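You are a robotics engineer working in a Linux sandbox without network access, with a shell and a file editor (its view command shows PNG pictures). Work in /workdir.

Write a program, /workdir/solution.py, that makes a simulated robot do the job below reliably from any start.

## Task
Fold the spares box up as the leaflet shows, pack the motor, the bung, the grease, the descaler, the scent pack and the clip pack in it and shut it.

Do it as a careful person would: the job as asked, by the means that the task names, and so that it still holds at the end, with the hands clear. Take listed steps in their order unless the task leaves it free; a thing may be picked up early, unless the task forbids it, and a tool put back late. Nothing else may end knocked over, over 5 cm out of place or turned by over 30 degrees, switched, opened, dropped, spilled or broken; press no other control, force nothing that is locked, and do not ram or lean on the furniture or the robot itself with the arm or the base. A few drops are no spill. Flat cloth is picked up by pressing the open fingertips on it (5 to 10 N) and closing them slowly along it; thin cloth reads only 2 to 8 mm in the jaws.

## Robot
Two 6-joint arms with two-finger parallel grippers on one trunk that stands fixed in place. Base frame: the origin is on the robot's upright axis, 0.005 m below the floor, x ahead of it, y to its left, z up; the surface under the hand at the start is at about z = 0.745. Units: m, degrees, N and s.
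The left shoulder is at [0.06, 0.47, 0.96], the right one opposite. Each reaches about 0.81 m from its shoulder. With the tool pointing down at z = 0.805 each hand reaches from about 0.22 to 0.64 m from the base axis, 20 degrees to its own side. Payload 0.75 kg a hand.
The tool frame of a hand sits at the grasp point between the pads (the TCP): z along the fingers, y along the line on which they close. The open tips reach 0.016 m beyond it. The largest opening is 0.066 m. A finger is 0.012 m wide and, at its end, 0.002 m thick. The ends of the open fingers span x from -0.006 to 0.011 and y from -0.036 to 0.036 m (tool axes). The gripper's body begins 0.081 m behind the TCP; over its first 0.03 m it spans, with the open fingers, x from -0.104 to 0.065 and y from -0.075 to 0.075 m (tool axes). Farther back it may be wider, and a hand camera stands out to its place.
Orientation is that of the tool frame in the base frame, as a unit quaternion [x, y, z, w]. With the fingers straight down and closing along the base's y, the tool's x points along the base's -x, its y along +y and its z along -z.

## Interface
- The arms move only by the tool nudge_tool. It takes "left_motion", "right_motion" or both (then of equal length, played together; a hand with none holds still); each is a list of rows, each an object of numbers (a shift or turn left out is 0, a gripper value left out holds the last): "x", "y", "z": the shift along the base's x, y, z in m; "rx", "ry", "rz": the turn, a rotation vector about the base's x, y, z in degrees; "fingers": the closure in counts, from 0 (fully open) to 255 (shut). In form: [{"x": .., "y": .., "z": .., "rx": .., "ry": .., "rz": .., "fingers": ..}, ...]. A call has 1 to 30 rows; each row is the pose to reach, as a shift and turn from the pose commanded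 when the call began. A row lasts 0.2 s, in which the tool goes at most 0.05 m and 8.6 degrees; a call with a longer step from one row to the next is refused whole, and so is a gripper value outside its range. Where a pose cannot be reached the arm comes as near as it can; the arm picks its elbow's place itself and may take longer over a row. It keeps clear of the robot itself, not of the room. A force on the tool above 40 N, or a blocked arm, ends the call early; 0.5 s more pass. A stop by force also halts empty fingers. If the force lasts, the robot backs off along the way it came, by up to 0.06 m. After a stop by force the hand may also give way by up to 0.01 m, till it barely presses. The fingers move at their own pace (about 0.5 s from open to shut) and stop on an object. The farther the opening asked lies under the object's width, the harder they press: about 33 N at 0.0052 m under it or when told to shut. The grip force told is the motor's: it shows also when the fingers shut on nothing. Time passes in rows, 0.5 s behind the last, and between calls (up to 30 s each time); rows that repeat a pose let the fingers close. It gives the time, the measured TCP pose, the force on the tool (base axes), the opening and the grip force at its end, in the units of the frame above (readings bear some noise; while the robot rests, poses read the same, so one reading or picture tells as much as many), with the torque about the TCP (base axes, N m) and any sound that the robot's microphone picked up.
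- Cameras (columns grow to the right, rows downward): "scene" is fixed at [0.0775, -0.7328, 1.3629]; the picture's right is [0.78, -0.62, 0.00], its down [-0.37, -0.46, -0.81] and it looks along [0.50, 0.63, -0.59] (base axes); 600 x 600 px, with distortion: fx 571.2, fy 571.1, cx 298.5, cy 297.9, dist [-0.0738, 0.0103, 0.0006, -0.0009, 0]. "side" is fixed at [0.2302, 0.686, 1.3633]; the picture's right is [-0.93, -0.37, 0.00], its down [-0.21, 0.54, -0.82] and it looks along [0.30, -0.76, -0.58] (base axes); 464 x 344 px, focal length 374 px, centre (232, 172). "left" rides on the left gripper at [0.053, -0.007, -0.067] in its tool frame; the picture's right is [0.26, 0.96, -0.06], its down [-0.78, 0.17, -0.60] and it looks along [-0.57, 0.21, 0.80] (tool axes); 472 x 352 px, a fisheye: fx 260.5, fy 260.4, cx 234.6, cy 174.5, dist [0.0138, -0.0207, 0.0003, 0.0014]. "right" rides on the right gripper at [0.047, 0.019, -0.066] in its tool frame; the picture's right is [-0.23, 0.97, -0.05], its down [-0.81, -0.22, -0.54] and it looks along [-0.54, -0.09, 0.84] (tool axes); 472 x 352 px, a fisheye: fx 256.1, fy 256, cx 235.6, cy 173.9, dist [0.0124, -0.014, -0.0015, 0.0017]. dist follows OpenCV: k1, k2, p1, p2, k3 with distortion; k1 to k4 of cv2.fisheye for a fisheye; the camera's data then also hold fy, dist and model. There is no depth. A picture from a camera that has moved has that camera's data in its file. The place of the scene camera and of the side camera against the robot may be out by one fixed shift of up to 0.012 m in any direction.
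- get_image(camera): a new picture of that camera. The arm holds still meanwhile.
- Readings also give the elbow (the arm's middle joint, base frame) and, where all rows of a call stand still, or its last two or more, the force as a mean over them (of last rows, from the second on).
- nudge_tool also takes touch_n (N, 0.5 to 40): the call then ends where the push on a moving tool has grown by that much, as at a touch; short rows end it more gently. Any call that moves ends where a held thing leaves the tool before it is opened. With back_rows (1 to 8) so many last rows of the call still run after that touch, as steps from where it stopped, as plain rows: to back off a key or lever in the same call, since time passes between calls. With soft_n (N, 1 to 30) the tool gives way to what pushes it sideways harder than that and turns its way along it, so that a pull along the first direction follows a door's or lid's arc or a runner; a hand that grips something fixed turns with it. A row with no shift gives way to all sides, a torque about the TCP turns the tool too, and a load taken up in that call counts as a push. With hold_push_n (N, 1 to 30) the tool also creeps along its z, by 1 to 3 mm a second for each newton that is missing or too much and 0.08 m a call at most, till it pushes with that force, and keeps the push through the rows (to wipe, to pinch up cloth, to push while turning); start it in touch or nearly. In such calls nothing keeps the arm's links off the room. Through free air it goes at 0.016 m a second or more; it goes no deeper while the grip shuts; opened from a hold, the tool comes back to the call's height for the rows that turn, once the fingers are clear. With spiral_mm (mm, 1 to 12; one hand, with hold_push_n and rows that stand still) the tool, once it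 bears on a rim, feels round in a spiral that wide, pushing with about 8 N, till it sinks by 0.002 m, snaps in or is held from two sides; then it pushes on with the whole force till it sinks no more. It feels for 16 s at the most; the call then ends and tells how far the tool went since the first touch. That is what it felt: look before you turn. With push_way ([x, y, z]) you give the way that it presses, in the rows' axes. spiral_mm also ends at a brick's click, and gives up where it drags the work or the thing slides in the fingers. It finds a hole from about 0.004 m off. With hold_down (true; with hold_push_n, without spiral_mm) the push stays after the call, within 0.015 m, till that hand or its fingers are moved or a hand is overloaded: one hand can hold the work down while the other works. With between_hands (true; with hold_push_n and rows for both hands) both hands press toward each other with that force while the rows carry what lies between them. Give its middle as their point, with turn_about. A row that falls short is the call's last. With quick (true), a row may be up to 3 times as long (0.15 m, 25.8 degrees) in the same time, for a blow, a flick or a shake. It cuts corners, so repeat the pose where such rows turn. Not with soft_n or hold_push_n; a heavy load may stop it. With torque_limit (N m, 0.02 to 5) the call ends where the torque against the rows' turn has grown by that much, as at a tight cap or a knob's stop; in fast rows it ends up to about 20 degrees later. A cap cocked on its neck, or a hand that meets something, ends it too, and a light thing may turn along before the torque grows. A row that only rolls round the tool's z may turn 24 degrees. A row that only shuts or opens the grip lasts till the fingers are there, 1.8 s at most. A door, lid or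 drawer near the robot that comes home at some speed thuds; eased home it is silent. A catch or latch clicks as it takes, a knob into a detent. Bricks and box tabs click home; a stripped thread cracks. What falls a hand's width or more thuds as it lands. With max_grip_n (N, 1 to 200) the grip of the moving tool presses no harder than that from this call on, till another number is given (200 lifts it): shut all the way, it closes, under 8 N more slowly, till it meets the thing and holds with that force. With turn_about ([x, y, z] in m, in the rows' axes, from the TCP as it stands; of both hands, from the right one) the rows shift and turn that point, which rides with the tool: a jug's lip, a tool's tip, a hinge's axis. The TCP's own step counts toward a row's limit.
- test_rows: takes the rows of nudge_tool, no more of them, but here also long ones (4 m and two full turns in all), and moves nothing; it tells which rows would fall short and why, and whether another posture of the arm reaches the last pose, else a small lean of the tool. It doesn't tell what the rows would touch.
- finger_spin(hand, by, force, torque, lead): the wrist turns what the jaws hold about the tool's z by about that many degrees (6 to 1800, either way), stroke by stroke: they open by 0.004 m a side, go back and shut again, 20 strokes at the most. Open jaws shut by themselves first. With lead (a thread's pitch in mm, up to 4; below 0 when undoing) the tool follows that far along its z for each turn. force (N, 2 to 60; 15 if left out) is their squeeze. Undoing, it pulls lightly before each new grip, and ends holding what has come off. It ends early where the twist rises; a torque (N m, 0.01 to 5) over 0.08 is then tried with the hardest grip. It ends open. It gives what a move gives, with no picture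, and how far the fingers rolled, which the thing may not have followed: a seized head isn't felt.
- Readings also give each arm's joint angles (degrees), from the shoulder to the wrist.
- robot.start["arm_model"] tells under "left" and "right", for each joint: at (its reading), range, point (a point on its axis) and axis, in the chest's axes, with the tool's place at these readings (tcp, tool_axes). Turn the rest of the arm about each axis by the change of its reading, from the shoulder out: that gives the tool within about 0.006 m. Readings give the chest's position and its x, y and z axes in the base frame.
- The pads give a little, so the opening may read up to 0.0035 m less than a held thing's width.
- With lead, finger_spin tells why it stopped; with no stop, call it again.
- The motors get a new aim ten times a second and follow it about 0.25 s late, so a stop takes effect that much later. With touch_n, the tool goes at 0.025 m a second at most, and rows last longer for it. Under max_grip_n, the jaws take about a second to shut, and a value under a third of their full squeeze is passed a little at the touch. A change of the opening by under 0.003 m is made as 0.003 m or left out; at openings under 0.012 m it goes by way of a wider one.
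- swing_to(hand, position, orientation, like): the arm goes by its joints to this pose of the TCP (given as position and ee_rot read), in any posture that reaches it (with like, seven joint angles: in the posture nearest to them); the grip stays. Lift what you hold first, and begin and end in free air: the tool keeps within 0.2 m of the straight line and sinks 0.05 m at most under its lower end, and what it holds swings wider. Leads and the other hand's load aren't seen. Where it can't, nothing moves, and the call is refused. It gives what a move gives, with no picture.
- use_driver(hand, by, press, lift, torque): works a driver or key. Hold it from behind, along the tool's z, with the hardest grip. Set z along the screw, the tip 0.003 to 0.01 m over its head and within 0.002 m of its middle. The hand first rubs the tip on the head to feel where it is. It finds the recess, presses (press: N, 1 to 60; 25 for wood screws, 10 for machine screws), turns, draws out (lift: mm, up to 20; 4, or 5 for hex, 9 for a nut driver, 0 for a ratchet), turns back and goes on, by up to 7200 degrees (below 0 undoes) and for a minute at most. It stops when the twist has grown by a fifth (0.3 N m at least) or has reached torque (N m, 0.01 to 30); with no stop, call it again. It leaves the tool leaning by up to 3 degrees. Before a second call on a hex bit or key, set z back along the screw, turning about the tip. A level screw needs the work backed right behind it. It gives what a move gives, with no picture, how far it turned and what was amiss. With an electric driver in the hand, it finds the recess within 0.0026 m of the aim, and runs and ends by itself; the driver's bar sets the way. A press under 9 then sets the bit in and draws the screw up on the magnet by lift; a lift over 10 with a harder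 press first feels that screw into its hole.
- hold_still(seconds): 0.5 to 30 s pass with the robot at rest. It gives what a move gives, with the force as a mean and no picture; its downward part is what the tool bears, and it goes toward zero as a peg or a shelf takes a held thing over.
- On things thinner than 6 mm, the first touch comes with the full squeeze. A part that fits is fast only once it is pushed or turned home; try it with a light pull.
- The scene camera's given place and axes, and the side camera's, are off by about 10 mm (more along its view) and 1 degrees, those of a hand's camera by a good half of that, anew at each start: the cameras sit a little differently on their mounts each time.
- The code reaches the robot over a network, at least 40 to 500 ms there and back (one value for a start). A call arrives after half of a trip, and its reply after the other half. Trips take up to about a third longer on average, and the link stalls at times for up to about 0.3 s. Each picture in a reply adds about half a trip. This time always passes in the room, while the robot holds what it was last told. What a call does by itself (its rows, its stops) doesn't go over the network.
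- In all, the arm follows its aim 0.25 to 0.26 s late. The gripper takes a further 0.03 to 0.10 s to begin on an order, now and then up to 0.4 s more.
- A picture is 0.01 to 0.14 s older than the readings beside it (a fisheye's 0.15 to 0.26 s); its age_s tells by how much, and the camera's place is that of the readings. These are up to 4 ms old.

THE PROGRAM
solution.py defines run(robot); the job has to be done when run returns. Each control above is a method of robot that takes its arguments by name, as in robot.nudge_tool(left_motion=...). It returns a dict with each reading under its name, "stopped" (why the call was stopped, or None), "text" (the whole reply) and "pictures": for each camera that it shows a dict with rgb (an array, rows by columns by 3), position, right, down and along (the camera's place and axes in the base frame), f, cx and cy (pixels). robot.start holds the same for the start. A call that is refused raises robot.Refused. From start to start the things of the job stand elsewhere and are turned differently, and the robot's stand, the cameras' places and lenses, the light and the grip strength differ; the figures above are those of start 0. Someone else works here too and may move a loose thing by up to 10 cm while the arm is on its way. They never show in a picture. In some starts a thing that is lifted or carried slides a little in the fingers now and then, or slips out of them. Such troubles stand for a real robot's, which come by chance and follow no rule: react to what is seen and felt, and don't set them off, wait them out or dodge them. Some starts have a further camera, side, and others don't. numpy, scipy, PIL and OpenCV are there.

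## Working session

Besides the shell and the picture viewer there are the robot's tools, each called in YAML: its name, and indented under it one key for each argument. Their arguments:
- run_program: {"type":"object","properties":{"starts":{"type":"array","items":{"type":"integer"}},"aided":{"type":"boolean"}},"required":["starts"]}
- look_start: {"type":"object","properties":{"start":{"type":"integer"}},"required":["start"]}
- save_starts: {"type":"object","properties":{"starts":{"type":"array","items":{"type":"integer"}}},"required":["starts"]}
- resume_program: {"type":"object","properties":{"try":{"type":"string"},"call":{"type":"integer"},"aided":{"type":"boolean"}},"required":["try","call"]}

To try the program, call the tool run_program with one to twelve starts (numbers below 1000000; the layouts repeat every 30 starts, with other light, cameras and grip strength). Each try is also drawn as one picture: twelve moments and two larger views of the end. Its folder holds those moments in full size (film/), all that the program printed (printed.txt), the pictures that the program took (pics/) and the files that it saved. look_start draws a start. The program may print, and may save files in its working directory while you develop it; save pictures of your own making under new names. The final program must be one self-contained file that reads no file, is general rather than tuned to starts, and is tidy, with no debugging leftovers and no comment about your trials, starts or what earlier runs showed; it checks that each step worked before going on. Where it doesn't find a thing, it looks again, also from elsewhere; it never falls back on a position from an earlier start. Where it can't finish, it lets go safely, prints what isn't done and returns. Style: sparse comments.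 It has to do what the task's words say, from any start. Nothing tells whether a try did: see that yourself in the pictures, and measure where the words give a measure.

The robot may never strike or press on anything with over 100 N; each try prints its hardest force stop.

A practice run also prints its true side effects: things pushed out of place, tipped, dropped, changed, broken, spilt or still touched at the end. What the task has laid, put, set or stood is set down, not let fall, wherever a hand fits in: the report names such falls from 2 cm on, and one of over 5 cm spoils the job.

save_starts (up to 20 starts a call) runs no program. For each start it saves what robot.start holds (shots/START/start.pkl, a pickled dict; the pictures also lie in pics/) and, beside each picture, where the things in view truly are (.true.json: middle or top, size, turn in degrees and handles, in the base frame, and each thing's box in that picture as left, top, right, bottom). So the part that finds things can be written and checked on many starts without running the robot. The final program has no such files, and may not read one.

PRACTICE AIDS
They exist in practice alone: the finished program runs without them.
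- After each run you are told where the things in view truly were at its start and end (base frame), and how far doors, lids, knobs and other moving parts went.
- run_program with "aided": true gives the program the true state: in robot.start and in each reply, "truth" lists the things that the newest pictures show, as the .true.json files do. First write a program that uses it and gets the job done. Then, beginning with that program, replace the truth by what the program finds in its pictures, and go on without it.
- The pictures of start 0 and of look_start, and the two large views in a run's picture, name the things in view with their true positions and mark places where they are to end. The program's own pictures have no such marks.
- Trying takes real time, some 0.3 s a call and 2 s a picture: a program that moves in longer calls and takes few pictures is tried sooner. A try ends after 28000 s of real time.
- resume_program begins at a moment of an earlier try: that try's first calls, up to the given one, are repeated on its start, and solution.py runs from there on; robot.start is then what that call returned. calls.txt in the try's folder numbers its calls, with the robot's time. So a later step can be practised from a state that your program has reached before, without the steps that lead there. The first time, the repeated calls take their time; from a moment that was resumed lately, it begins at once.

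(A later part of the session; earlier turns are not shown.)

View /workdir/tmp/a.png

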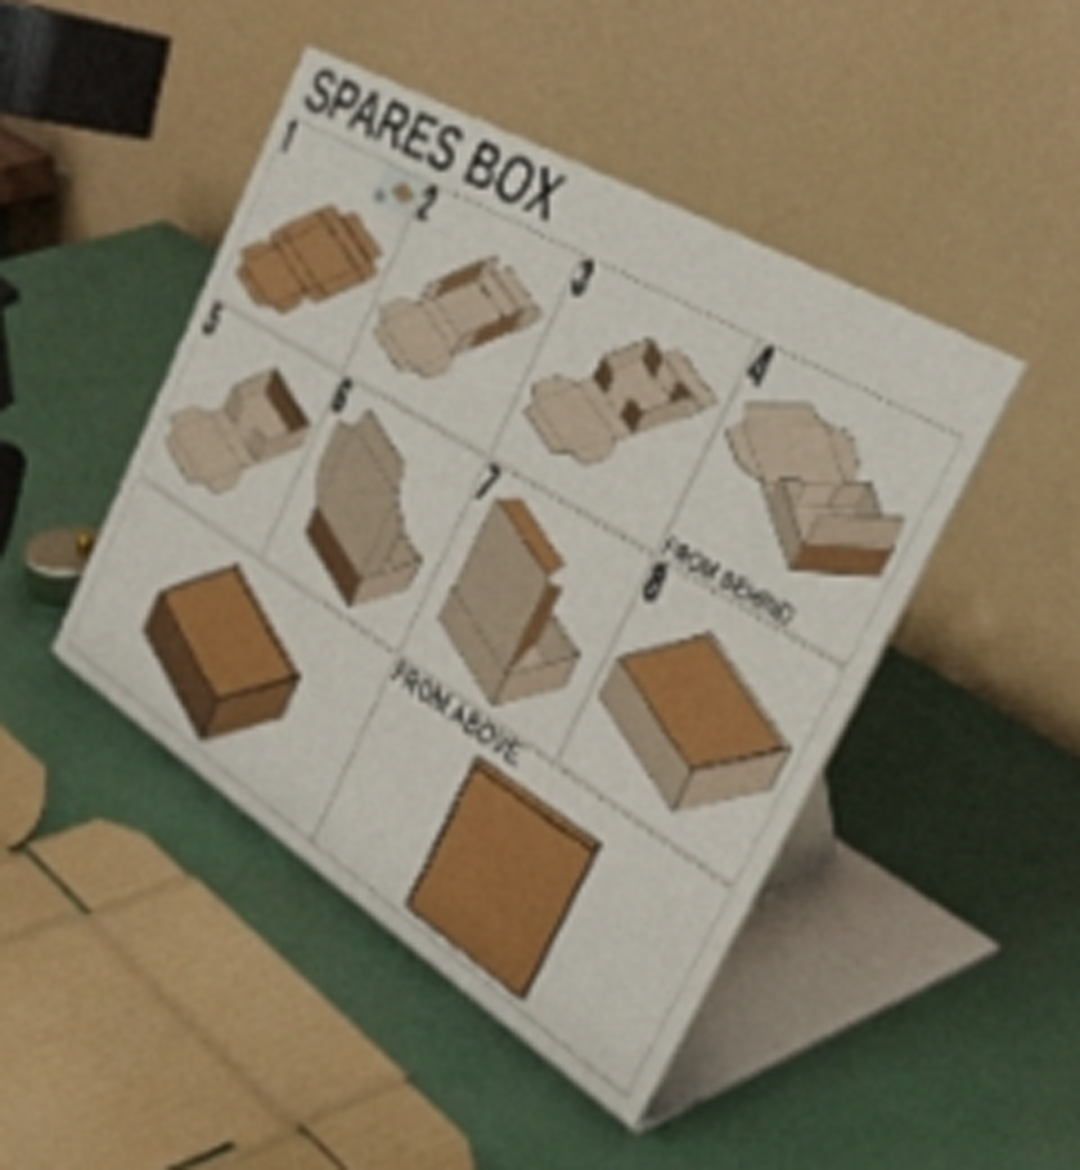

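View /workdir/tmp/b.png

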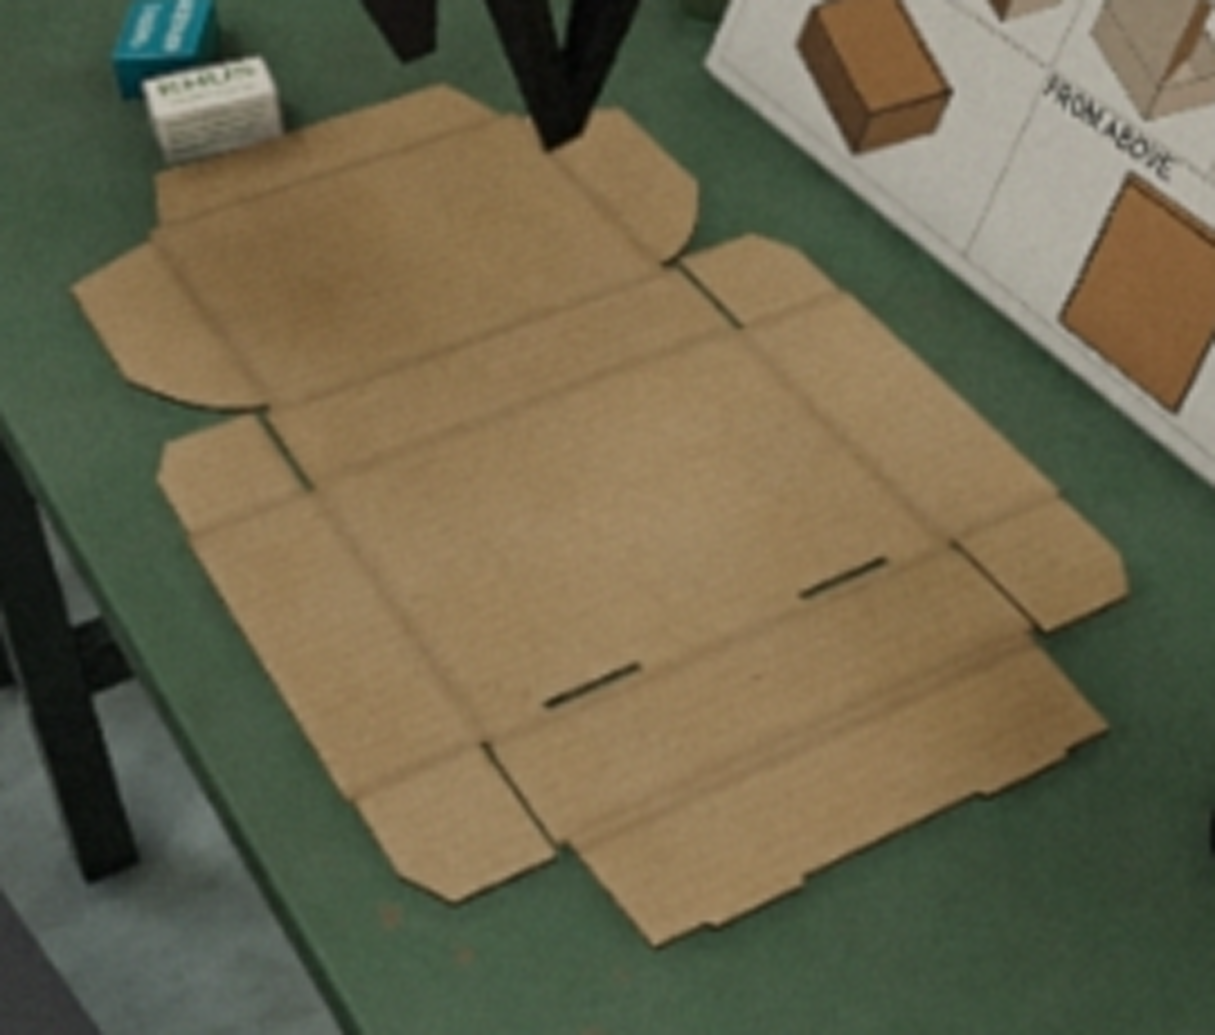

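View /workdir/tmp/c.png

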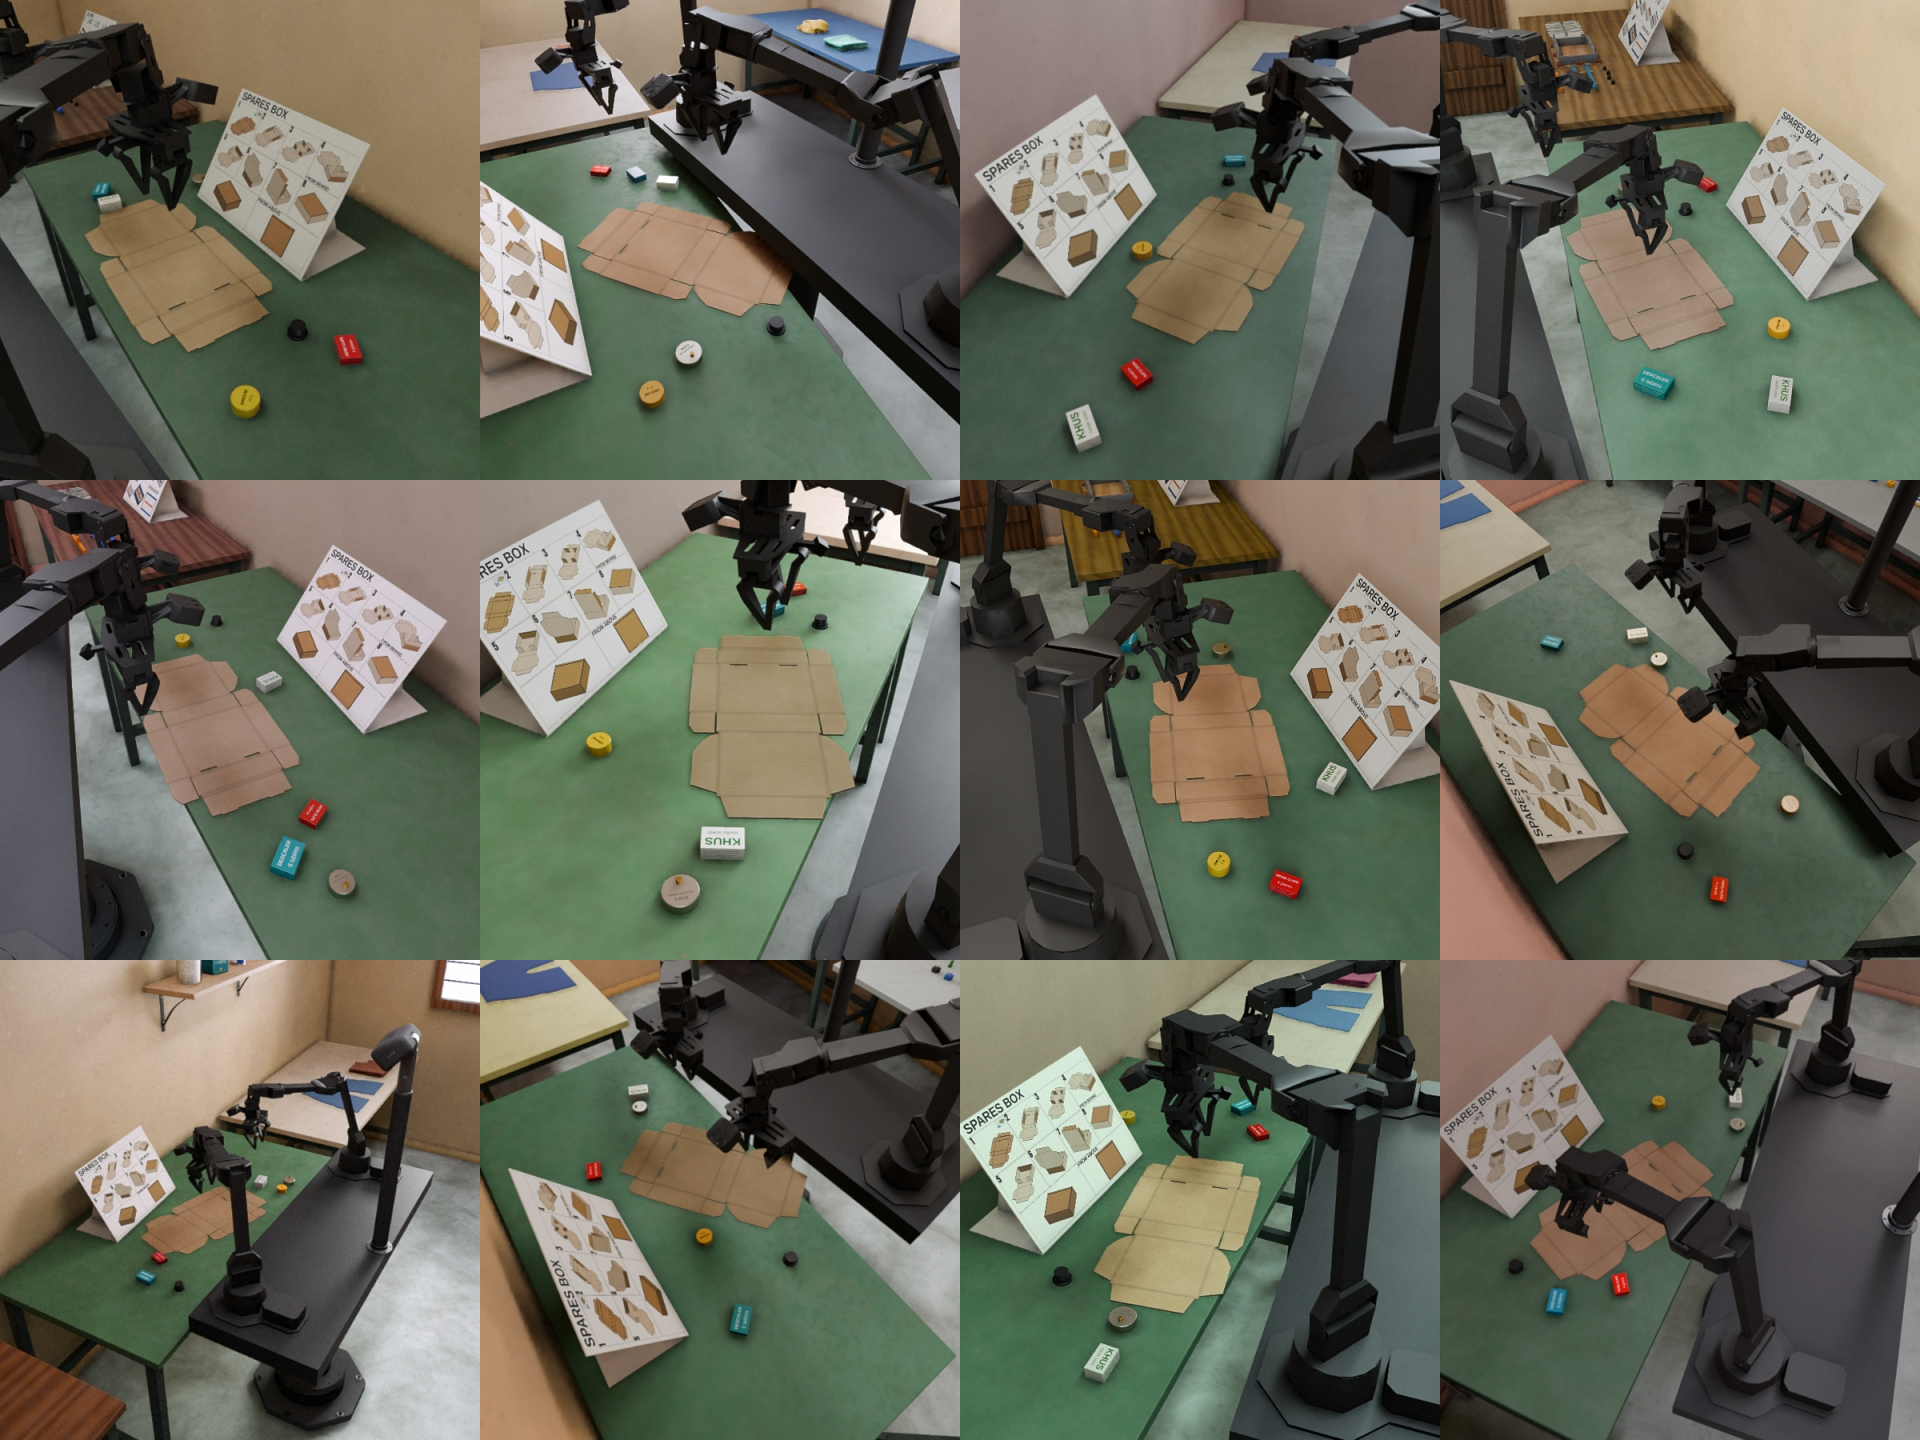

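save_starts:
  starts: [12,13,14,15,16,17,18,19,20,21,22,23,24,25,26,27,28,29]

```text
shots/12: start.pkl, pics/000_scene.true.json, pics/000_right.true.json, pics/000_left.true.json, pics/000_side.true.json
shots/13: start.pkl, pics/000_scene.true.json, pics/000_right.true.json, pics/000_left.true.json, pics/000_side.true.json
shots/14: start.pkl, pics/000_scene.true.json, pics/000_right.true.json, pics/000_left.true.json, pics/000_side.true.json
shots/15: start.pkl, pics/000_scene.true.json, pics/000_right.true.json, pics/000_left.true.json, pics/000_side.true.json
shots/16: start.pkl, pics/000_scene.true.json, pics/000_right.true.json, pics/000_left.true.json, pics/000_side.true.json
shots/17: start.pkl, pics/000_scene.true.json, pics/000_right.true.json, pics/000_left.true.json, pics/000_side.true.json
shots/18: start.pkl, pics/000_scene.true.json, pics/000_right.true.json, pics/000_left.true.json, pics/000_side.true.json
shots/19: start.pkl, pics/000_scene.true.json, pics/000_right.true.json, pics/000_left.true.json, pics/000_side.true.json
shots/20: start.pkl, pics/000_scene.true.json, pics/000_right.true.json, pics/000_left.true.json, pics/000_side.true.json
shots/21: start.pkl, pics/000_scene.true.json, pics/000_right.true.json, pics/000_left.true.json, pics/000_side.true.json
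shots/22: start.pkl, pics/000_scene.true.json, pics/000_right.true.json, pics/000_left.true.json, pics/000_side.true.json
shots/23: start.pkl, pics/000_scene.true.json, pics/000_right.true.json, pics/000_left.true.json, pics/000_side.true.json
shots/24: start.pkl, pics/000_scene.true.json, pics/000_right.true.json, pics/000_left.true.json, pics/000_side.true.json
shots/25: start.pkl, pics/000_scene.true.json, pics/000_right.true.json, pics/000_left.true.json, pics/000_side.true.json
shots/26: start.pkl, pics/000_scene.true.json, pics/000_right.true.json, pics/000_left.true.json, pics/000_side.true.json
shots/27: start.pkl, pics/000_scene.true.json, pics/000_right.true.json, pics/000_left.true.json, pics/000_side.true.json
shots/28: start.pkl, pics/000_scene.true.json, pics/000_right.true.json, pics/000_left.true.json, pics/000_side.true.json
shots/29: start.pkl, pics/000_scene.true.json, pics/000_right.true.json, pics/000_left.true.json, pics/000_side.true.json
```

```bash
cd /workdir && python3 -c "
import cv2,numpy as np
ims=[cv2.resize(cv2.imread(f'shots/{i}/pics/000_scene.png'),(330,330),interpolation=cv2.INTER_AREA) for i in range(12,30)]
cv2.imwrite('tmp/c.png',np.vstack([np.hstack(ims[i*6:i*6+6]) for i in range(3)]))
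"
python3 - <<'E'
import json,glob,pickle,numpy as np
P={}
for i in range(30):
    d={}
    for f in glob.glob(f'/workdir/shots/{i}/pics/*.true.json'):
        for t in json.load(open(f))['things']:
            t.pop('box',None); d[t['name']]=t
    s=pickle.load(open(f'/workdir/shots/{i}/start.pkl','rb'))
    b=d['spares box']
    print(i,b['centre'],b['yaw'],b['size'],list(s['pictures']),s['pictures']['scene']['position'],s['chest position'],[k for k in d if 'spares' not in k and k not in ('motor','bung','grease','descaler','scent pack','clip pack')])
    ax=[t for t in d.values() if t['name'] in('spares box front wall','spares box inner wall','spares box wall top')]
    y=np.radians(b['yaw']);R=np.array([[np.cos(y),-np.sin(y),0],[np.sin(y),np.cos(y),0],[0,0,1]])
    for k,t in d.items():
        if 'moves' in t:
            f=lambda p:R.T@(np.array(p)-b['centre'])*1000
            P.setdefault(k,[]).append(np.r_[f(t['centre']),f(t['pivot']),R.T@t['axis'],f(t['handles'][0]) if 'handles' in t else [0,0,0],t['shut_open'],t['now']])
np.set_printoptions(precision=1,suppress=True,linewidth=200)
for k,v in P.items(): print(k[11:].ljust(16),len(v),np.mean(v,0))
E
```

```text
0 [0.449, -0.099, 0.746] -7.0 [0.183, 0.163, 0.003] ['scene', 'right', 'left', 'side'] [ 0.0775 -0.7328  1.3629] [-0.0001, 0.0001, 0.96] []
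1 [0.377, -0.1, 0.738] 35.0 [0.183, 0.163, 0.003] ['scene', 'right', 'left', 'side'] [0.6227 0.5887 1.3976] [0.0, 0.0, 0.9599] []
2 [0.472, -0.07, 0.748] -2.0 [0.183, 0.163, 0.003] ['scene', 'right', 'left', 'side'] [0.1559 0.7555 1.4431] [0.0001, 0.0001, 0.96] []
3 [0.446, -0.017, 0.746] 3.0 [0.183, 0.163, 0.003] ['scene', 'right', 'left', 'side'] [ 0.1129 -1.0191  1.6221] [0.0001, 0.0001, 0.9598] []
4 [0.48, 0.002, 0.743] 6.0 [0.183, 0.163, 0.003] ['scene', 'right', 'left', 'side'] [ 0.2986 -0.6974  1.4785] [-0.0001, 0.0001, 0.96] []
5 [0.441, -0.019, 0.737] 23.0 [0.183, 0.163, 0.003] ['scene', 'right', 'left', 'side'] [0.153  0.8102 1.3963] [0.0001, 0.0, 0.96] []
6 [0.436, -0.074, 0.741] -16.0 [0.183, 0.163, 0.003] ['scene', 'right', 'left', 'side'] [ 0.0542 -0.9887  1.6764] [-0.0001, 0.0001, 0.9599] []
7 [0.439, 0.125, 0.738] -160.0 [0.183, 0.163, 0.003] ['scene', 'right', 'left', 'side'] [0.6745 0.5485 1.6673] [0.0, -0.0001, 0.9601] []
8 [0.452, -0.018, 0.749] -17.0 [0.183, 0.163, 0.003] ['scene', 'right', 'left', 'side'] [-0.5908  1.6487  2.0946] [-0.0001, -0.0001, 0.9599] []
9 [0.418, 0.032, 0.743] 30.0 [0.183, 0.163, 0.003] ['scene', 'right', 'left', 'side'] [0.7582 0.5803 1.6036] [0.0001, -0.0, 0.9599] []
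10 [0.438, 0.024, 0.749] 5.0 [0.183, 0.163, 0.003] ['scene', 'right', 'left', 'side'] [0.0622 1.0587 1.5831] [0.0001, 0.0, 0.96] []
11 [0.45, 0.072, 0.732] -29.0 [0.183, 0.163, 0.003] ['scene', 'right', 'left', 'side'] [0.1206 0.8091 1.8931] [0.0001, 0.0001, 0.96] []
12 [0.384, 0.04, 0.751] 50.0 [0.183, 0.163, 0.003] ['scene', 'right', 'left', 'side'] [ 0.0135 -1.6727  2.1655] [0.0, -0.0001, 0.9598] []
13 [0.449, 0.057, 0.739] -17.0 [0.183, 0.163, 0.003] ['scene', 'right', 'left', 'side'] [0.2008 0.8232 1.4501] [-0.0, -0.0, 0.96] []
14 [0.401, -0.017, 0.736] -6.0 [0.183, 0.163, 0.003] ['scene', 'right', 'left', 'side'] [-0.4786  0.8724  2.0406] [-0.0002, -0.0, 0.9601] []
15 [0.409, 0.004, 0.735] -25.0 [0.183, 0.163, 0.003] ['scene', 'right', 'left', 'side'] [-0.2534 -0.6329  1.817 ] [0.0001, -0.0001, 0.96] []
16 [0.354, 0.079, 0.734] -12.0 [0.183, 0.163, 0.003] ['scene', 'right', 'left', 'side'] [ 0.1526 -0.623   1.3206] [-0.0, 0.0001, 0.96] []
17 [0.458, 0.097, 0.738] 38.0 [0.183, 0.163, 0.003] ['scene', 'right', 'left', 'side'] [ 0.2247 -1.0738  2.1707] [0.0001, -0.0001, 0.9602] []
18 [0.441, -0.017, 0.741] 20.0 [0.183, 0.163, 0.003] ['scene', 'right', 'left', 'side'] [ 0.0296 -0.2988  1.6109] [0.0, 0.0001, 0.96] []
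19 [0.371, -0.072, 0.743] -9.0 [0.183, 0.163, 0.003] ['scene', 'right', 'left', 'side'] [-0.5197 -0.6706  2.1586] [-0.0001, 0.0, 0.9599] []
20 [0.4, -0.055, 0.744] 14.0 [0.183, 0.163, 0.003] ['scene', 'right', 'left', 'side'] [0.0482 0.7177 1.7229] [0.0001, -0.0, 0.9599] []
21 [0.398, 0.012, 0.747] -2.0 [0.183, 0.163, 0.003] ['scene', 'right', 'left', 'side'] [0.2574 0.8464 1.365 ] [0.0003, -0.0, 0.9602] []
22 [0.471, -0.054, 0.748] 5.0 [0.183, 0.163, 0.003] ['scene', 'right', 'left', 'side'] [0.6935 0.4418 1.6514] [0.0001, 0.0001, 0.96] []
23 [0.337, -0.086, 0.734] 7.0 [0.183, 0.163, 0.003] ['scene', 'right', 'left', 'side'] [-0.1173 -0.316   1.6328] [-0.0002, -0.0001, 0.9601] []
24 [0.437, -0.119, 0.742] -10.0 [0.183, 0.163, 0.003] ['scene', 'right', 'left', 'side'] [-0.2674 -0.665   1.6953] [0.0001, 0.0001, 0.9599] []
25 [0.455, 0.069, 0.738] 52.0 [0.183, 0.163, 0.003] ['scene', 'right', 'left', 'side'] [0.1515 0.8086 1.3958] [-0.0, 0.0001, 0.9599] []
26 [0.471, -0.003, 0.744] 11.0 [0.183, 0.163, 0.003] ['scene', 'right', 'left', 'side'] [0.2532 0.7281 1.5486] [0.0001, -0.0001, 0.96] []
27 [0.446, 0.0, 0.743] -19.0 [0.183, 0.163, 0.003] ['scene', 'right', 'left', 'side'] [-0.5114 -0.8619  1.9905] [-0.0, -0.0, 0.9599] []
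28 [0.456, -0.031, 0.746] 24.0 [0.183, 0.163, 0.003] ['scene', 'right', 'left', 'side'] [0.781  0.5338 1.5877] [-0.0001, -0.0002, 0.96] []
29 [0.388, 0.036, 0.744] 10.0 [0.183, 0.163, 0.003] ['scene', 'right', 'left', 'side'] [0.1262 0.7529 1.4239] [-0.0, 0.0, 0.96] []
left front ear   25 [-117.2 -107.5    0.  -117.8  -78.2    0.    -1.    -0.     0.  -106.9 -130.2    0.    90.     0.     0. ]
inner wall       20 [   0.1 -164.5    0.     0.  -139.2    0.    -1.    -0.     0.     0.  -181.6    0.    90.     0.     0. ]
wall top         23 [  -0.  -136.1    0.    -0.1 -132.6    0.    -1.    -0.     0.     0.     0.     0.    90.     0.     0. ]
front wall       21 [   0.  -107.3    0.    -0.2  -81.6    0.    -1.    -0.     0.     0.     0.     0.    90.     0.     0. ]
left back ear    22 [-117.2  106.6    0.  -117.9   78.1    0.     1.     0.     0.  -107.1  128.6    0.    90.     0.     0. ]
left lid wing    22 [-106.6  212.5    0.   -87.1  209.3    0.     0.     1.     0.  -122.1  224.4    0.    90.     0.     0. ]
left side        23 [-117.3   -0.1    0.   -91.6   -0.1    0.    -0.     1.     0.     0.     0.     0.    90.     0.     0. ]
right front ear  11 [ 117.1 -107.6    0.   117.6  -78.     0.    -1.     0.     0.   112.7 -130.3    0.    90.     0.     0. ]
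back wall        16 [  0.  107.3   0.    0.   81.7   0.    1.   -0.    0.    0.    0.    0.   90.    0.    0. ]
lid              20 [ -0.1 209.2   0.   -0.3 132.5   0.    1.   -0.    0.    0.    0.    0.   90.    0.    0. ]
right side       4 [117.3  -0.3   0.   91.6  -0.2   0.    0.   -1.    0.    0.    0.    0.   90.    0.    0. ]
lid flap         10 [ -0.5 306.4   0.   -0.4 285.3   0.    1.    0.    0.   -0.4 320.5   0.   90.    0.    0. ]
right lid wing   9 [106.5 212.4   0.   86.9 209.3   0.    0.   -1.    0.  121.9 224.4   0.   90.    0.    0. ]
right back ear   6 [117.2 106.6   0.  118.1  77.8   0.    1.   -0.    0.  113.  128.1   0.   90.    0.    0. ]
```

View /workdir/tmp/c.png

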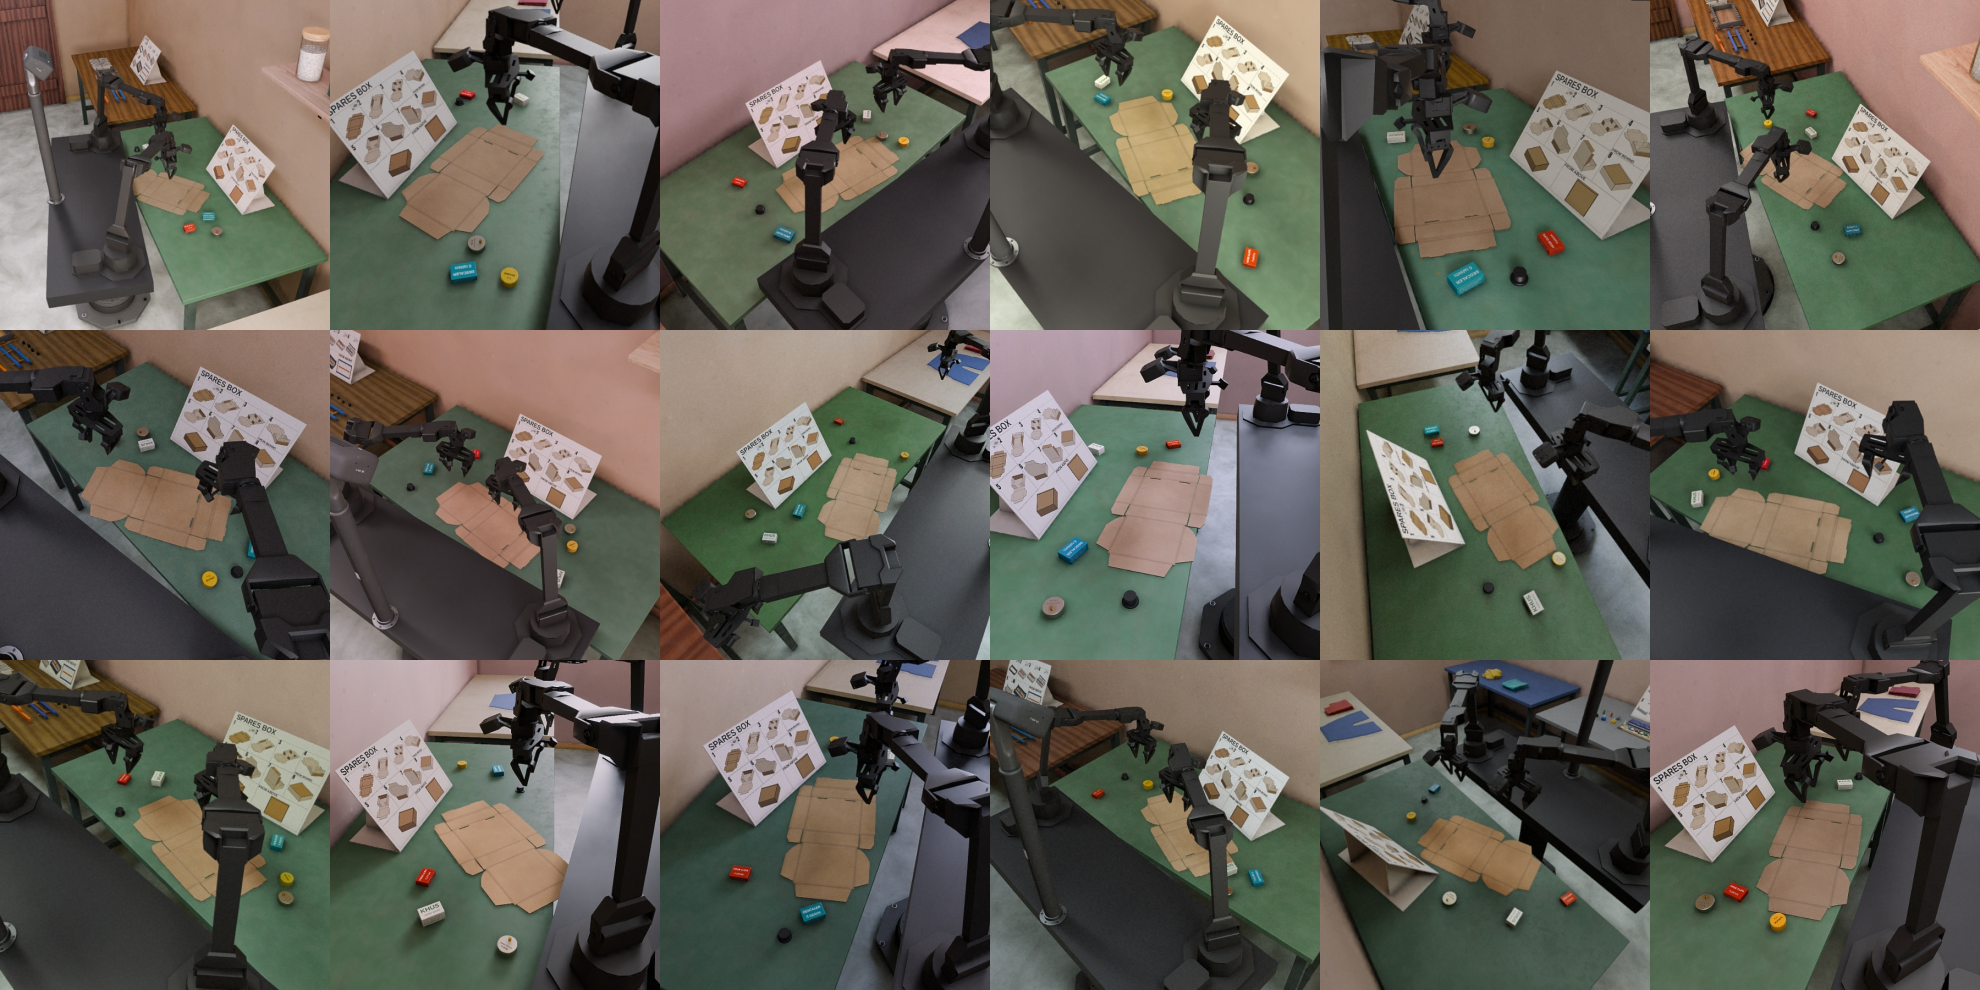

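```bash
cd /workdir && python3 - <<'E'
import json,glob,pickle,numpy as np,cv2
from scipy.spatial.transform import Rotation as Ro
np.set_printoptions(precision=3,suppress=True,linewidth=220)
for i in range(30):
    s=pickle.load(open(f'/workdir/shots/{i}/start.pkl','rb'))
    for h in ('left','right'):
        p=s['pictures'][h];R=Ro.from_quat(s[h+'_ee_rot']).as_matrix()
        print(i,h[0],p['rgb'].shape[:2],p['f'],p.get('model'),R.T@(p['position']-s[h+'_position']),R.T@p['right'],R.T@p['along'],np.array(s[h+'_position']),R[:,2],R[:,0])
for i in range(30):
    s=pickle.load(open(f'/workdir/shots/{i}/start.pkl','rb'))
    print(i,*[(s['pictures'][c]['rgb'].shape[:2],s['pictures'][c]['f'],s['pictures'][c].get('model'),s['pictures'][c]['position'].round(2).tolist()) for c in ('scene','side')])
ims=[cv2.resize(cv2.imread(f'shots/{i}/pics/000_{h}.png'),(472,352),interpolation=cv2.INTER_AREA) for i in range(8) for h in ('left','right')]
cv2.imwrite('tmp/c.png',np.vstack([np.hstack(ims[i*4:i*4+4]) for i in range(4)]))
E
```

```text
0 l (352, 472) 260.5 fisheye [ 0.053 -0.007 -0.066] [ 0.257  0.964 -0.064] [-0.568  0.205  0.797] [0.274 0.095 1.068] [-0.012  0.02  -1.   ] [-1.     0.004  0.012]
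0 r (352, 472) 256.1 fisheye [ 0.047  0.019 -0.067] [-0.229  0.972 -0.046] [-0.537 -0.087  0.839] [ 0.341 -0.242  1.051] [-0.016 -0.01  -1.   ] [-1.    -0.002  0.016]
1 l (352, 472) 235.0 fisheye [ 0.048 -0.014 -0.065] [ 0.219  0.976 -0.019] [-0.597  0.149  0.788] [0.288 0.019 1.046] [-0.012  0.022 -1.   ] [-1.     0.004  0.012]
1 r (352, 472) 251.3 fisheye [ 0.048  0.008 -0.062] [-0.32   0.947 -0.017] [-0.617 -0.195  0.762] [ 0.39  -0.312  1.028] [-0.02 -0.01 -1.  ] [-1.    -0.002  0.02 ]
2 l (352, 472) 240.6 fisheye [ 0.043 -0.014 -0.062] [ 0.283  0.957 -0.059] [-0.618  0.229  0.752] [0.331 0.125 1.021] [-0.014  0.018 -1.   ] [-1.     0.004  0.014]
2 r (352, 472) 255.1 fisheye [ 0.052  0.007 -0.068] [-0.247  0.967  0.06 ] [-0.556 -0.192  0.808] [ 0.377 -0.178  0.973] [-0.018 -0.016 -1.   ] [-1.    -0.004  0.018]
3 l (352, 472) 255.3 fisheye [ 0.048 -0.016 -0.062] [0.368 0.93  0.016] [-0.59   0.22   0.777] [0.263 0.124 1.07 ] [-0.01   0.018 -1.   ] [-1.     0.002  0.01 ]
3 r (352, 472) 246.6 fisheye [ 0.047  0.011 -0.063] [-0.262  0.964 -0.051] [-0.649 -0.137  0.748] [ 0.386 -0.155  0.981] [-0.016 -0.016 -1.   ] [-1.    -0.006  0.016]
4 l (352, 472) 262.2 fisheye [ 0.054 -0.012 -0.063] [0.279 0.957 0.075] [-0.59   0.109  0.8  ] [0.332 0.122 1.001] [-0.014  0.018 -1.   ] [-1.     0.004  0.014]
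4 r (352, 472) 250.5 fisheye [ 0.048  0.018 -0.065] [-0.242  0.969  0.046] [-0.591 -0.185  0.785] [ 0.318 -0.154  1.039] [-0.014 -0.016 -1.   ] [-1.    -0.004  0.014]
5 l (352, 472) 246.5 fisheye [ 0.054 -0.011 -0.065] [ 0.167  0.986 -0.026] [-0.583  0.12   0.804] [0.369 0.195 1.031] [-0.016  0.014 -1.   ] [-1.     0.004  0.016]
5 r (352, 472) 248.9 fisheye [ 0.048  0.014 -0.067] [-0.203  0.979 -0.033] [-0.617 -0.102  0.78 ] [ 0.323 -0.142  0.99 ] [-0.014 -0.018 -1.   ] [-1.    -0.006  0.014]
6 l (352, 472) 266.0 fisheye [ 0.053 -0.019 -0.065] [ 0.204  0.979 -0.005] [-0.581  0.125  0.804] [0.337 0.108 1.011] [-0.014  0.02  -1.   ] [-1.     0.004  0.014]
6 r (352, 472) 252.5 fisheye [ 0.047  0.006 -0.063] [-0.254  0.965 -0.071] [-0.537 -0.079  0.84 ] [ 0.317 -0.155  1.015] [-0.018 -0.018 -1.   ] [-1.    -0.004  0.018]
7 l (352, 472) 251.4 fisheye [ 0.056 -0.018 -0.066] [0.293 0.954 0.063] [-0.526  0.106  0.844] [0.388 0.234 0.981] [-0.02   0.014 -1.   ] [-1.     0.004  0.02 ]
7 r (352, 472) 240.0 fisheye [ 0.048  0.02  -0.062] [-0.286  0.958 -0.035] [-0.632 -0.162  0.758] [ 0.34  -0.094  1.007] [-0.014 -0.02  -1.   ] [-1.    -0.004  0.014]
8 l (352, 472) 258.2 fisheye [ 0.051 -0.01  -0.067] [ 0.321  0.947 -0.032] [-0.604  0.23   0.763] [0.374 0.186 1.007] [-0.016  0.016 -1.   ] [-1.     0.004  0.016]
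8 r (352, 472) 239.7 fisheye [ 0.045  0.009 -0.062] [-0.251  0.967 -0.049] [-0.57  -0.107  0.815] [ 0.335 -0.11   1.045] [-0.014 -0.018 -1.   ] [-1.    -0.006  0.014]
9 l (352, 472) 244.0 fisheye [ 0.046 -0.016 -0.064] [0.274 0.958 0.089] [-0.578  0.09   0.811] [0.4   0.264 0.994] [-0.02   0.012 -1.   ] [-1.     0.004  0.02 ]
9 r (352, 472) 248.3 fisheye [ 0.055  0.012 -0.065] [-0.32   0.947  0.034] [-0.595 -0.229  0.77 ] [ 0.345 -0.066  0.987] [-0.012 -0.02  -1.   ] [-1.    -0.006  0.012]
10 l (352, 472) 269.4 fisheye [ 0.053 -0.009 -0.061] [ 0.246  0.966 -0.076] [-0.597  0.212  0.774] [0.354 0.222 1.045] [-0.016  0.012 -1.   ] [-1.     0.002  0.016]
10 r (352, 472) 258.2 fisheye [ 0.052  0.011 -0.063] [-0.215  0.975 -0.058] [-0.561 -0.075  0.824] [ 0.333 -0.115  0.981] [-0.014 -0.018 -1.   ] [-1.    -0.004  0.014]
11 l (352, 472) 260.4 fisheye [ 0.044 -0.018 -0.062] [0.217 0.976 0.013] [-0.599  0.122  0.792] [0.461 0.335 0.976] [-0.022  0.006 -1.   ] [-1.     0.004  0.022]
11 r (352, 472) 247.0 fisheye [ 0.051  0.009 -0.063] [-0.263  0.963 -0.064] [-0.65  -0.127  0.75 ] [ 0.273 -0.096  1.053] [-0.012 -0.02  -1.   ] [-1.    -0.006  0.012]
12 l (352, 472) 251.3 fisheye [ 0.05  -0.015 -0.061] [0.33  0.944 0.031] [-0.523  0.155  0.838] [0.353 0.223 0.992] [-0.018  0.016 -1.   ] [-1.     0.006  0.018]
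12 r (352, 472) 242.9 fisheye [ 0.051  0.015 -0.068] [-0.204  0.978  0.032] [-0.634 -0.157  0.757] [ 0.341 -0.085  0.976] [-0.014 -0.02  -1.   ] [-1.    -0.006  0.014]
13 l (352, 472) 241.9 fisheye [ 0.051 -0.017 -0.067] [ 0.223  0.975 -0.005] [-0.575  0.135  0.807] [0.354 0.223 1.048] [-0.018  0.014 -1.   ] [-1.    -0.     0.018]
13 r (352, 472) 255.3 fisheye [ 0.045  0.015 -0.063] [-0.241  0.966  0.098] [-0.558 -0.22   0.8  ] [ 0.357 -0.678  1.029] [-0.022  0.014 -1.   ] [-1.     0.002  0.022]
14 l (352, 472) 250.7 fisheye [ 0.046 -0.013 -0.067] [ 0.191  0.979 -0.073] [-0.599  0.176  0.781] [0.321 0.149 1.02 ] [-0.014  0.018 -1.   ] [-1.     0.004  0.014]
14 r (352, 472) 267.9 fisheye [ 0.051  0.014 -0.067] [-0.214  0.975  0.067] [-0.561 -0.179  0.808] [ 0.331 -0.123  1.047] [-0.014 -0.018 -1.   ] [-1.    -0.004  0.014]
15 l (352, 472) 259.3 fisheye [ 0.053 -0.008 -0.062] [0.26  0.965 0.04 ] [-0.553  0.115  0.826] [0.371 0.192 1.008] [-0.012  0.016 -1.   ] [-1.     0.002  0.012]
15 r (352, 472) 252.9 fisheye [ 0.057  0.008 -0.067] [-0.25   0.968 -0.025] [-0.555 -0.122  0.823] [ 0.401 -0.198  0.969] [-0.018 -0.014 -1.   ] [-1.    -0.008  0.018]
16 l (352, 472) 255.0 fisheye [ 0.053 -0.007 -0.063] [0.36  0.933 0.001] [-0.54   0.207  0.816] [0.416 0.325 0.999] [-0.02  0.01 -1.  ] [-1.     0.002  0.02 ]
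16 r (352, 472) 245.1 fisheye [ 0.051  0.011 -0.065] [-0.236  0.969  0.068] [-0.553 -0.191  0.811] [ 0.281 -0.059  0.956] [-0.012 -0.02  -1.   ] [-1.    -0.008  0.012]
17 l (352, 472) 259.6 fisheye [ 0.052 -0.013 -0.066] [0.281 0.959 0.015] [-0.563  0.152  0.812] [0.348 0.231 1.039] [-0.018  0.016 -1.   ] [-1.     0.004  0.018]
17 r (352, 472) 244.0 fisheye [ 0.05   0.011 -0.064] [-0.232  0.973  0.015] [-0.53  -0.139  0.837] [ 0.336 -0.106  1.028] [-0.016 -0.018 -1.   ] [-1.    -0.006  0.016]
18 l (352, 472) 243.1 fisheye [ 0.047 -0.009 -0.062] [0.334 0.94  0.067] [-0.625  0.168  0.762] [0.318 0.155 1.04 ] [-0.014  0.018 -1.   ] [-1.     0.006  0.014]
18 r (352, 472) 249.6 fisheye [ 0.048  0.016 -0.066] [-0.199  0.98   0.027] [-0.566 -0.138  0.813] [ 0.403 -0.187  0.977] [-0.018 -0.014 -1.   ] [-1.    -0.004  0.018]
19 l (352, 472) 252.6 fisheye [ 0.049 -0.009 -0.061] [ 0.239  0.968 -0.077] [-0.584  0.207  0.785] [0.338 0.104 1.03 ] [-0.014  0.02  -1.   ] [-1.     0.002  0.014]
19 r (352, 472) 258.6 fisheye [ 0.045  0.015 -0.064] [-0.273  0.962 -0.017] [-0.534 -0.137  0.834] [ 0.328 -0.129  0.987] [-0.012 -0.016 -1.   ] [-1.    -0.006  0.012]
20 l (352, 472) 250.1 fisheye [ 0.047 -0.007 -0.064] [0.28  0.957 0.078] [-0.576  0.102  0.811] [0.328 0.713 0.978] [-0.022 -0.016 -1.   ] [-1.     0.     0.022]
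20 r (352, 472) 239.2 fisheye [ 0.054  0.013 -0.067] [-0.209  0.975  0.078] [-0.547 -0.183  0.817] [ 0.323 -0.72   1.02 ] [-0.02   0.018 -1.   ] [-1.     0.002  0.02 ]
21 l (352, 472) 242.8 fisheye [ 0.052 -0.011 -0.065] [0.156 0.988 0.008] [-0.652  0.097  0.752] [0.311 0.169 1.065] [-0.012  0.018 -1.   ] [-1.     0.002  0.012]
21 r (352, 472) 245.1 fisheye [ 0.047  0.011 -0.065] [-0.354  0.935  0.002] [-0.521 -0.199  0.83 ] [ 0.336 -0.106  1.034] [-0.014 -0.018 -1.   ] [-1.    -0.006  0.014]
22 l (352, 472) 255.7 fisheye [ 0.047 -0.017 -0.062] [ 0.261  0.965 -0.018] [-0.531  0.159  0.833] [0.327 0.136 1.046] [-0.014  0.016 -1.   ] [-1.     0.004  0.014]
22 r (352, 472) 259.2 fisheye [ 0.05   0.016 -0.065] [-0.311  0.95   0.002] [-0.625 -0.207  0.753] [ 0.391 -0.249  1.006] [-0.014 -0.012 -1.   ] [-1.    -0.004  0.014]
23 l (352, 472) 238.6 fisheye [ 0.045 -0.009 -0.063] [0.307 0.947 0.09 ] [-0.621  0.127  0.774] [0.345 0.073 0.972] [-0.012  0.02  -1.   ] [-1.     0.004  0.012]
23 r (352, 472) 262.9 fisheye [ 0.051  0.006 -0.067] [-0.325  0.946  0.006] [-0.522 -0.185  0.833] [ 0.399 -0.328  1.056] [-0.018 -0.008 -1.   ] [-1.     0.     0.018]
24 l (352, 472) 253.6 fisheye [ 0.046 -0.013 -0.065] [ 0.189  0.98  -0.055] [-0.564  0.155  0.811] [0.323 0.144 1.02 ] [-0.014  0.018 -1.   ] [-1.     0.004  0.014]
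24 r (352, 472) 251.1 fisheye [ 0.054  0.014 -0.067] [-0.241  0.969 -0.047] [-0.584 -0.107  0.805] [ 0.371 -0.192  0.999] [-0.016 -0.014 -1.   ] [-1.    -0.004  0.016]
25 l (352, 472) 254.1 fisheye [ 0.05  -0.012 -0.066] [ 0.187  0.981 -0.047] [-0.561  0.146  0.815] [0.323 0.144 1.021] [-0.014  0.018 -1.   ] [-1.     0.004  0.014]
25 r (352, 472) 263.9 fisheye [ 0.046  0.017 -0.064] [-0.227  0.974  0.002] [-0.536 -0.127  0.834] [ 0.333 -0.119  1.048] [-0.014 -0.018 -1.   ] [-1.    -0.008  0.014]
26 l (352, 472) 240.6 fisheye [ 0.05  -0.018 -0.064] [0.295 0.951 0.094] [-0.649  0.127  0.75 ] [0.339 0.099 0.98 ] [-0.014  0.02  -1.   ] [-1.     0.004  0.014]
26 r (352, 472) 260.9 fisheye [ 0.051  0.02  -0.067] [-0.181  0.983  0.018] [-0.608 -0.126  0.783] [ 0.366 -0.199  1.019] [-0.016 -0.014 -1.   ] [-1.    -0.004  0.016]
27 l (352, 472) 260.5 fisheye [ 0.054 -0.009 -0.064] [ 0.299  0.954 -0.029] [-0.6    0.212  0.772] [0.466 0.332 0.979] [-0.022  0.008 -1.   ] [-1.    -0.     0.022]
27 r (352, 472) 246.4 fisheye [ 0.045  0.019 -0.066] [-0.243  0.968 -0.058] [-0.618 -0.108  0.779] [ 0.279 -0.077  1.074] [-0.01 -0.02 -1.  ] [-1.    -0.006  0.01 ]
28 l (352, 472) 244.2 fisheye [ 0.043 -0.011 -0.061] [0.31  0.95  0.042] [-0.611  0.165  0.775] [0.329 0.13  1.04 ] [-0.014  0.02  -1.   ] [-1.     0.002  0.014]
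28 r (352, 472) 262.6 fisheye [ 0.055  0.011 -0.064] [-0.323  0.946 -0.001] [-0.596 -0.203  0.777] [ 0.376 -0.179  0.994] [-0.018 -0.016 -1.   ] [-1.    -0.006  0.018]
29 l (352, 472) 270.8 fisheye [ 0.053 -0.016 -0.063] [0.319 0.948 0.006] [-0.515  0.168  0.84 ] [0.358 0.216 1.045] [-0.02   0.014 -1.   ] [-1.   -0.    0.02]
29 r (352, 472) 258.1 fisheye [ 0.054  0.012 -0.066] [-0.182  0.983  0.003] [-0.585 -0.111  0.804] [ 0.342 -0.084  1.01 ] [-0.014 -0.02  -1.   ] [-1.    -0.008  0.014]
0 ((600, 600), 571.2, 'radial', [0.08, -0.73, 1.36]) ((344, 464), 374.1, None, [0.23, 0.69, 1.36])
1 ((600, 600), 488.6, 'radial', [0.62, 0.59, 1.4]) ((344, 464), 364.0, None, [-0.1, -0.46, 1.65])
2 ((600, 600), 578.8, 'radial', [0.16, 0.76, 1.44]) ((344, 464), 472.6, None, [0.06, -0.96, 1.64])
3 ((600, 600), 753.5, 'radial', [0.11, -1.02, 1.62]) ((344, 464), 363.0, None, [0.08, 0.69, 1.43])
4 ((600, 600), 568.0, 'radial', [0.3, -0.7, 1.48]) ((344, 464), 472.6, None, [0.14, -1.27, 1.94])
5 ((600, 600), 706.4, 'radial', [0.15, 0.81, 1.4]) ((344, 464), 472.6, None, [-0.05, 1.42, 1.79])
6 ((600, 600), 768.7, 'radial', [0.05, -0.99, 1.68]) ((344, 464), 350.7, None, [0.63, 0.7, 1.47])
7 ((600, 600), 501.0, 'radial', [0.67, 0.55, 1.67]) ((344, 464), 472.6, None, [0.07, -0.93, 2.27])
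8 ((600, 600), 746.1, 'radial', [-0.59, 1.65, 2.09]) ((344, 464), 357.9, None, [0.17, -0.74, 1.42])
9 ((600, 600), 455.6, 'radial', [0.76, 0.58, 1.6]) ((344, 464), 472.6, None, [-0.19, 1.02, 2.16])
10 ((600, 600), 768.7, 'radial', [0.06, 1.06, 1.58]) ((344, 464), 472.6, None, [-0.21, 1.78, 2.05])
11 ((600, 600), 636.4, 'radial', [0.12, 0.81, 1.89]) ((344, 464), 426.6, None, [0.43, 0.85, 1.37])
12 ((600, 600), 768.7, 'radial', [0.01, -1.67, 2.17]) ((344, 464), 472.6, None, [0.56, 1.11, 1.65])
13 ((600, 600), 590.4, 'radial', [0.2, 0.82, 1.45]) ((344, 464), 311.0, None, [-0.12, -0.51, 1.69])
14 ((600, 600), 768.7, 'radial', [-0.48, 0.87, 2.04]) ((344, 464), 303.5, None, [0.62, 0.67, 1.52])
15 ((600, 600), 720.8, 'radial', [-0.25, -0.63, 1.82]) ((344, 464), 306.8, None, [0.44, 0.68, 1.57])
16 ((600, 600), 623.3, 'radial', [0.15, -0.62, 1.32]) ((344, 464), 385.0, None, [0.22, 0.89, 1.32])
17 ((600, 600), 738.7, 'radial', [0.22, -1.07, 2.17]) ((344, 464), 331.8, None, [-0.03, 0.36, 1.67])
18 ((600, 600), 511.7, 'radial', [0.03, -0.3, 1.61]) ((344, 464), 472.6, None, [-0.03, 0.57, 1.9])
19 ((600, 600), 776.4, 'radial', [-0.52, -0.67, 2.16]) ((344, 464), 323.5, None, [0.53, -0.59, 1.6])
20 ((600, 600), 490.1, 'radial', [0.05, 0.72, 1.72]) ((344, 464), 416.0, None, [0.27, -0.84, 1.73])
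21 ((600, 600), 587.7, 'radial', [0.26, 0.85, 1.36]) ((344, 464), 358.7, None, [0.85, 0.76, 1.36])
22 ((600, 600), 464.6, 'radial', [0.69, 0.44, 1.65]) ((344, 464), 472.0, None, [0.13, -0.67, 1.94])
23 ((600, 600), 523.1, 'radial', [-0.12, -0.32, 1.63]) ((344, 464), 355.0, None, [0.77, 0.34, 1.58])
24 ((600, 600), 722.6, 'radial', [-0.27, -0.66, 1.7]) ((344, 464), 472.6, None, [-0.74, 1.18, 2.27])
25 ((600, 600), 588.3, 'radial', [0.15, 0.81, 1.4]) ((344, 464), 351.2, None, [0.69, -0.74, 1.39])
26 ((600, 600), 597.0, 'radial', [0.25, 0.73, 1.55]) ((344, 464), 472.6, None, [-0.5, -0.64, 2.22])
27 ((600, 600), 784.1, 'radial', [-0.51, -0.86, 1.99]) ((344, 464), 472.6, None, [0.84, -0.82, 1.74])
28 ((600, 600), 442.0, 'radial', [0.78, 0.53, 1.59]) ((344, 464), 371.5, None, [-0.18, 0.37, 1.59])
29 ((600, 600), 539.7, 'radial', [0.13, 0.75, 1.42]) ((344, 464), 404.4, None, [0.64, -0.72, 1.41])
```

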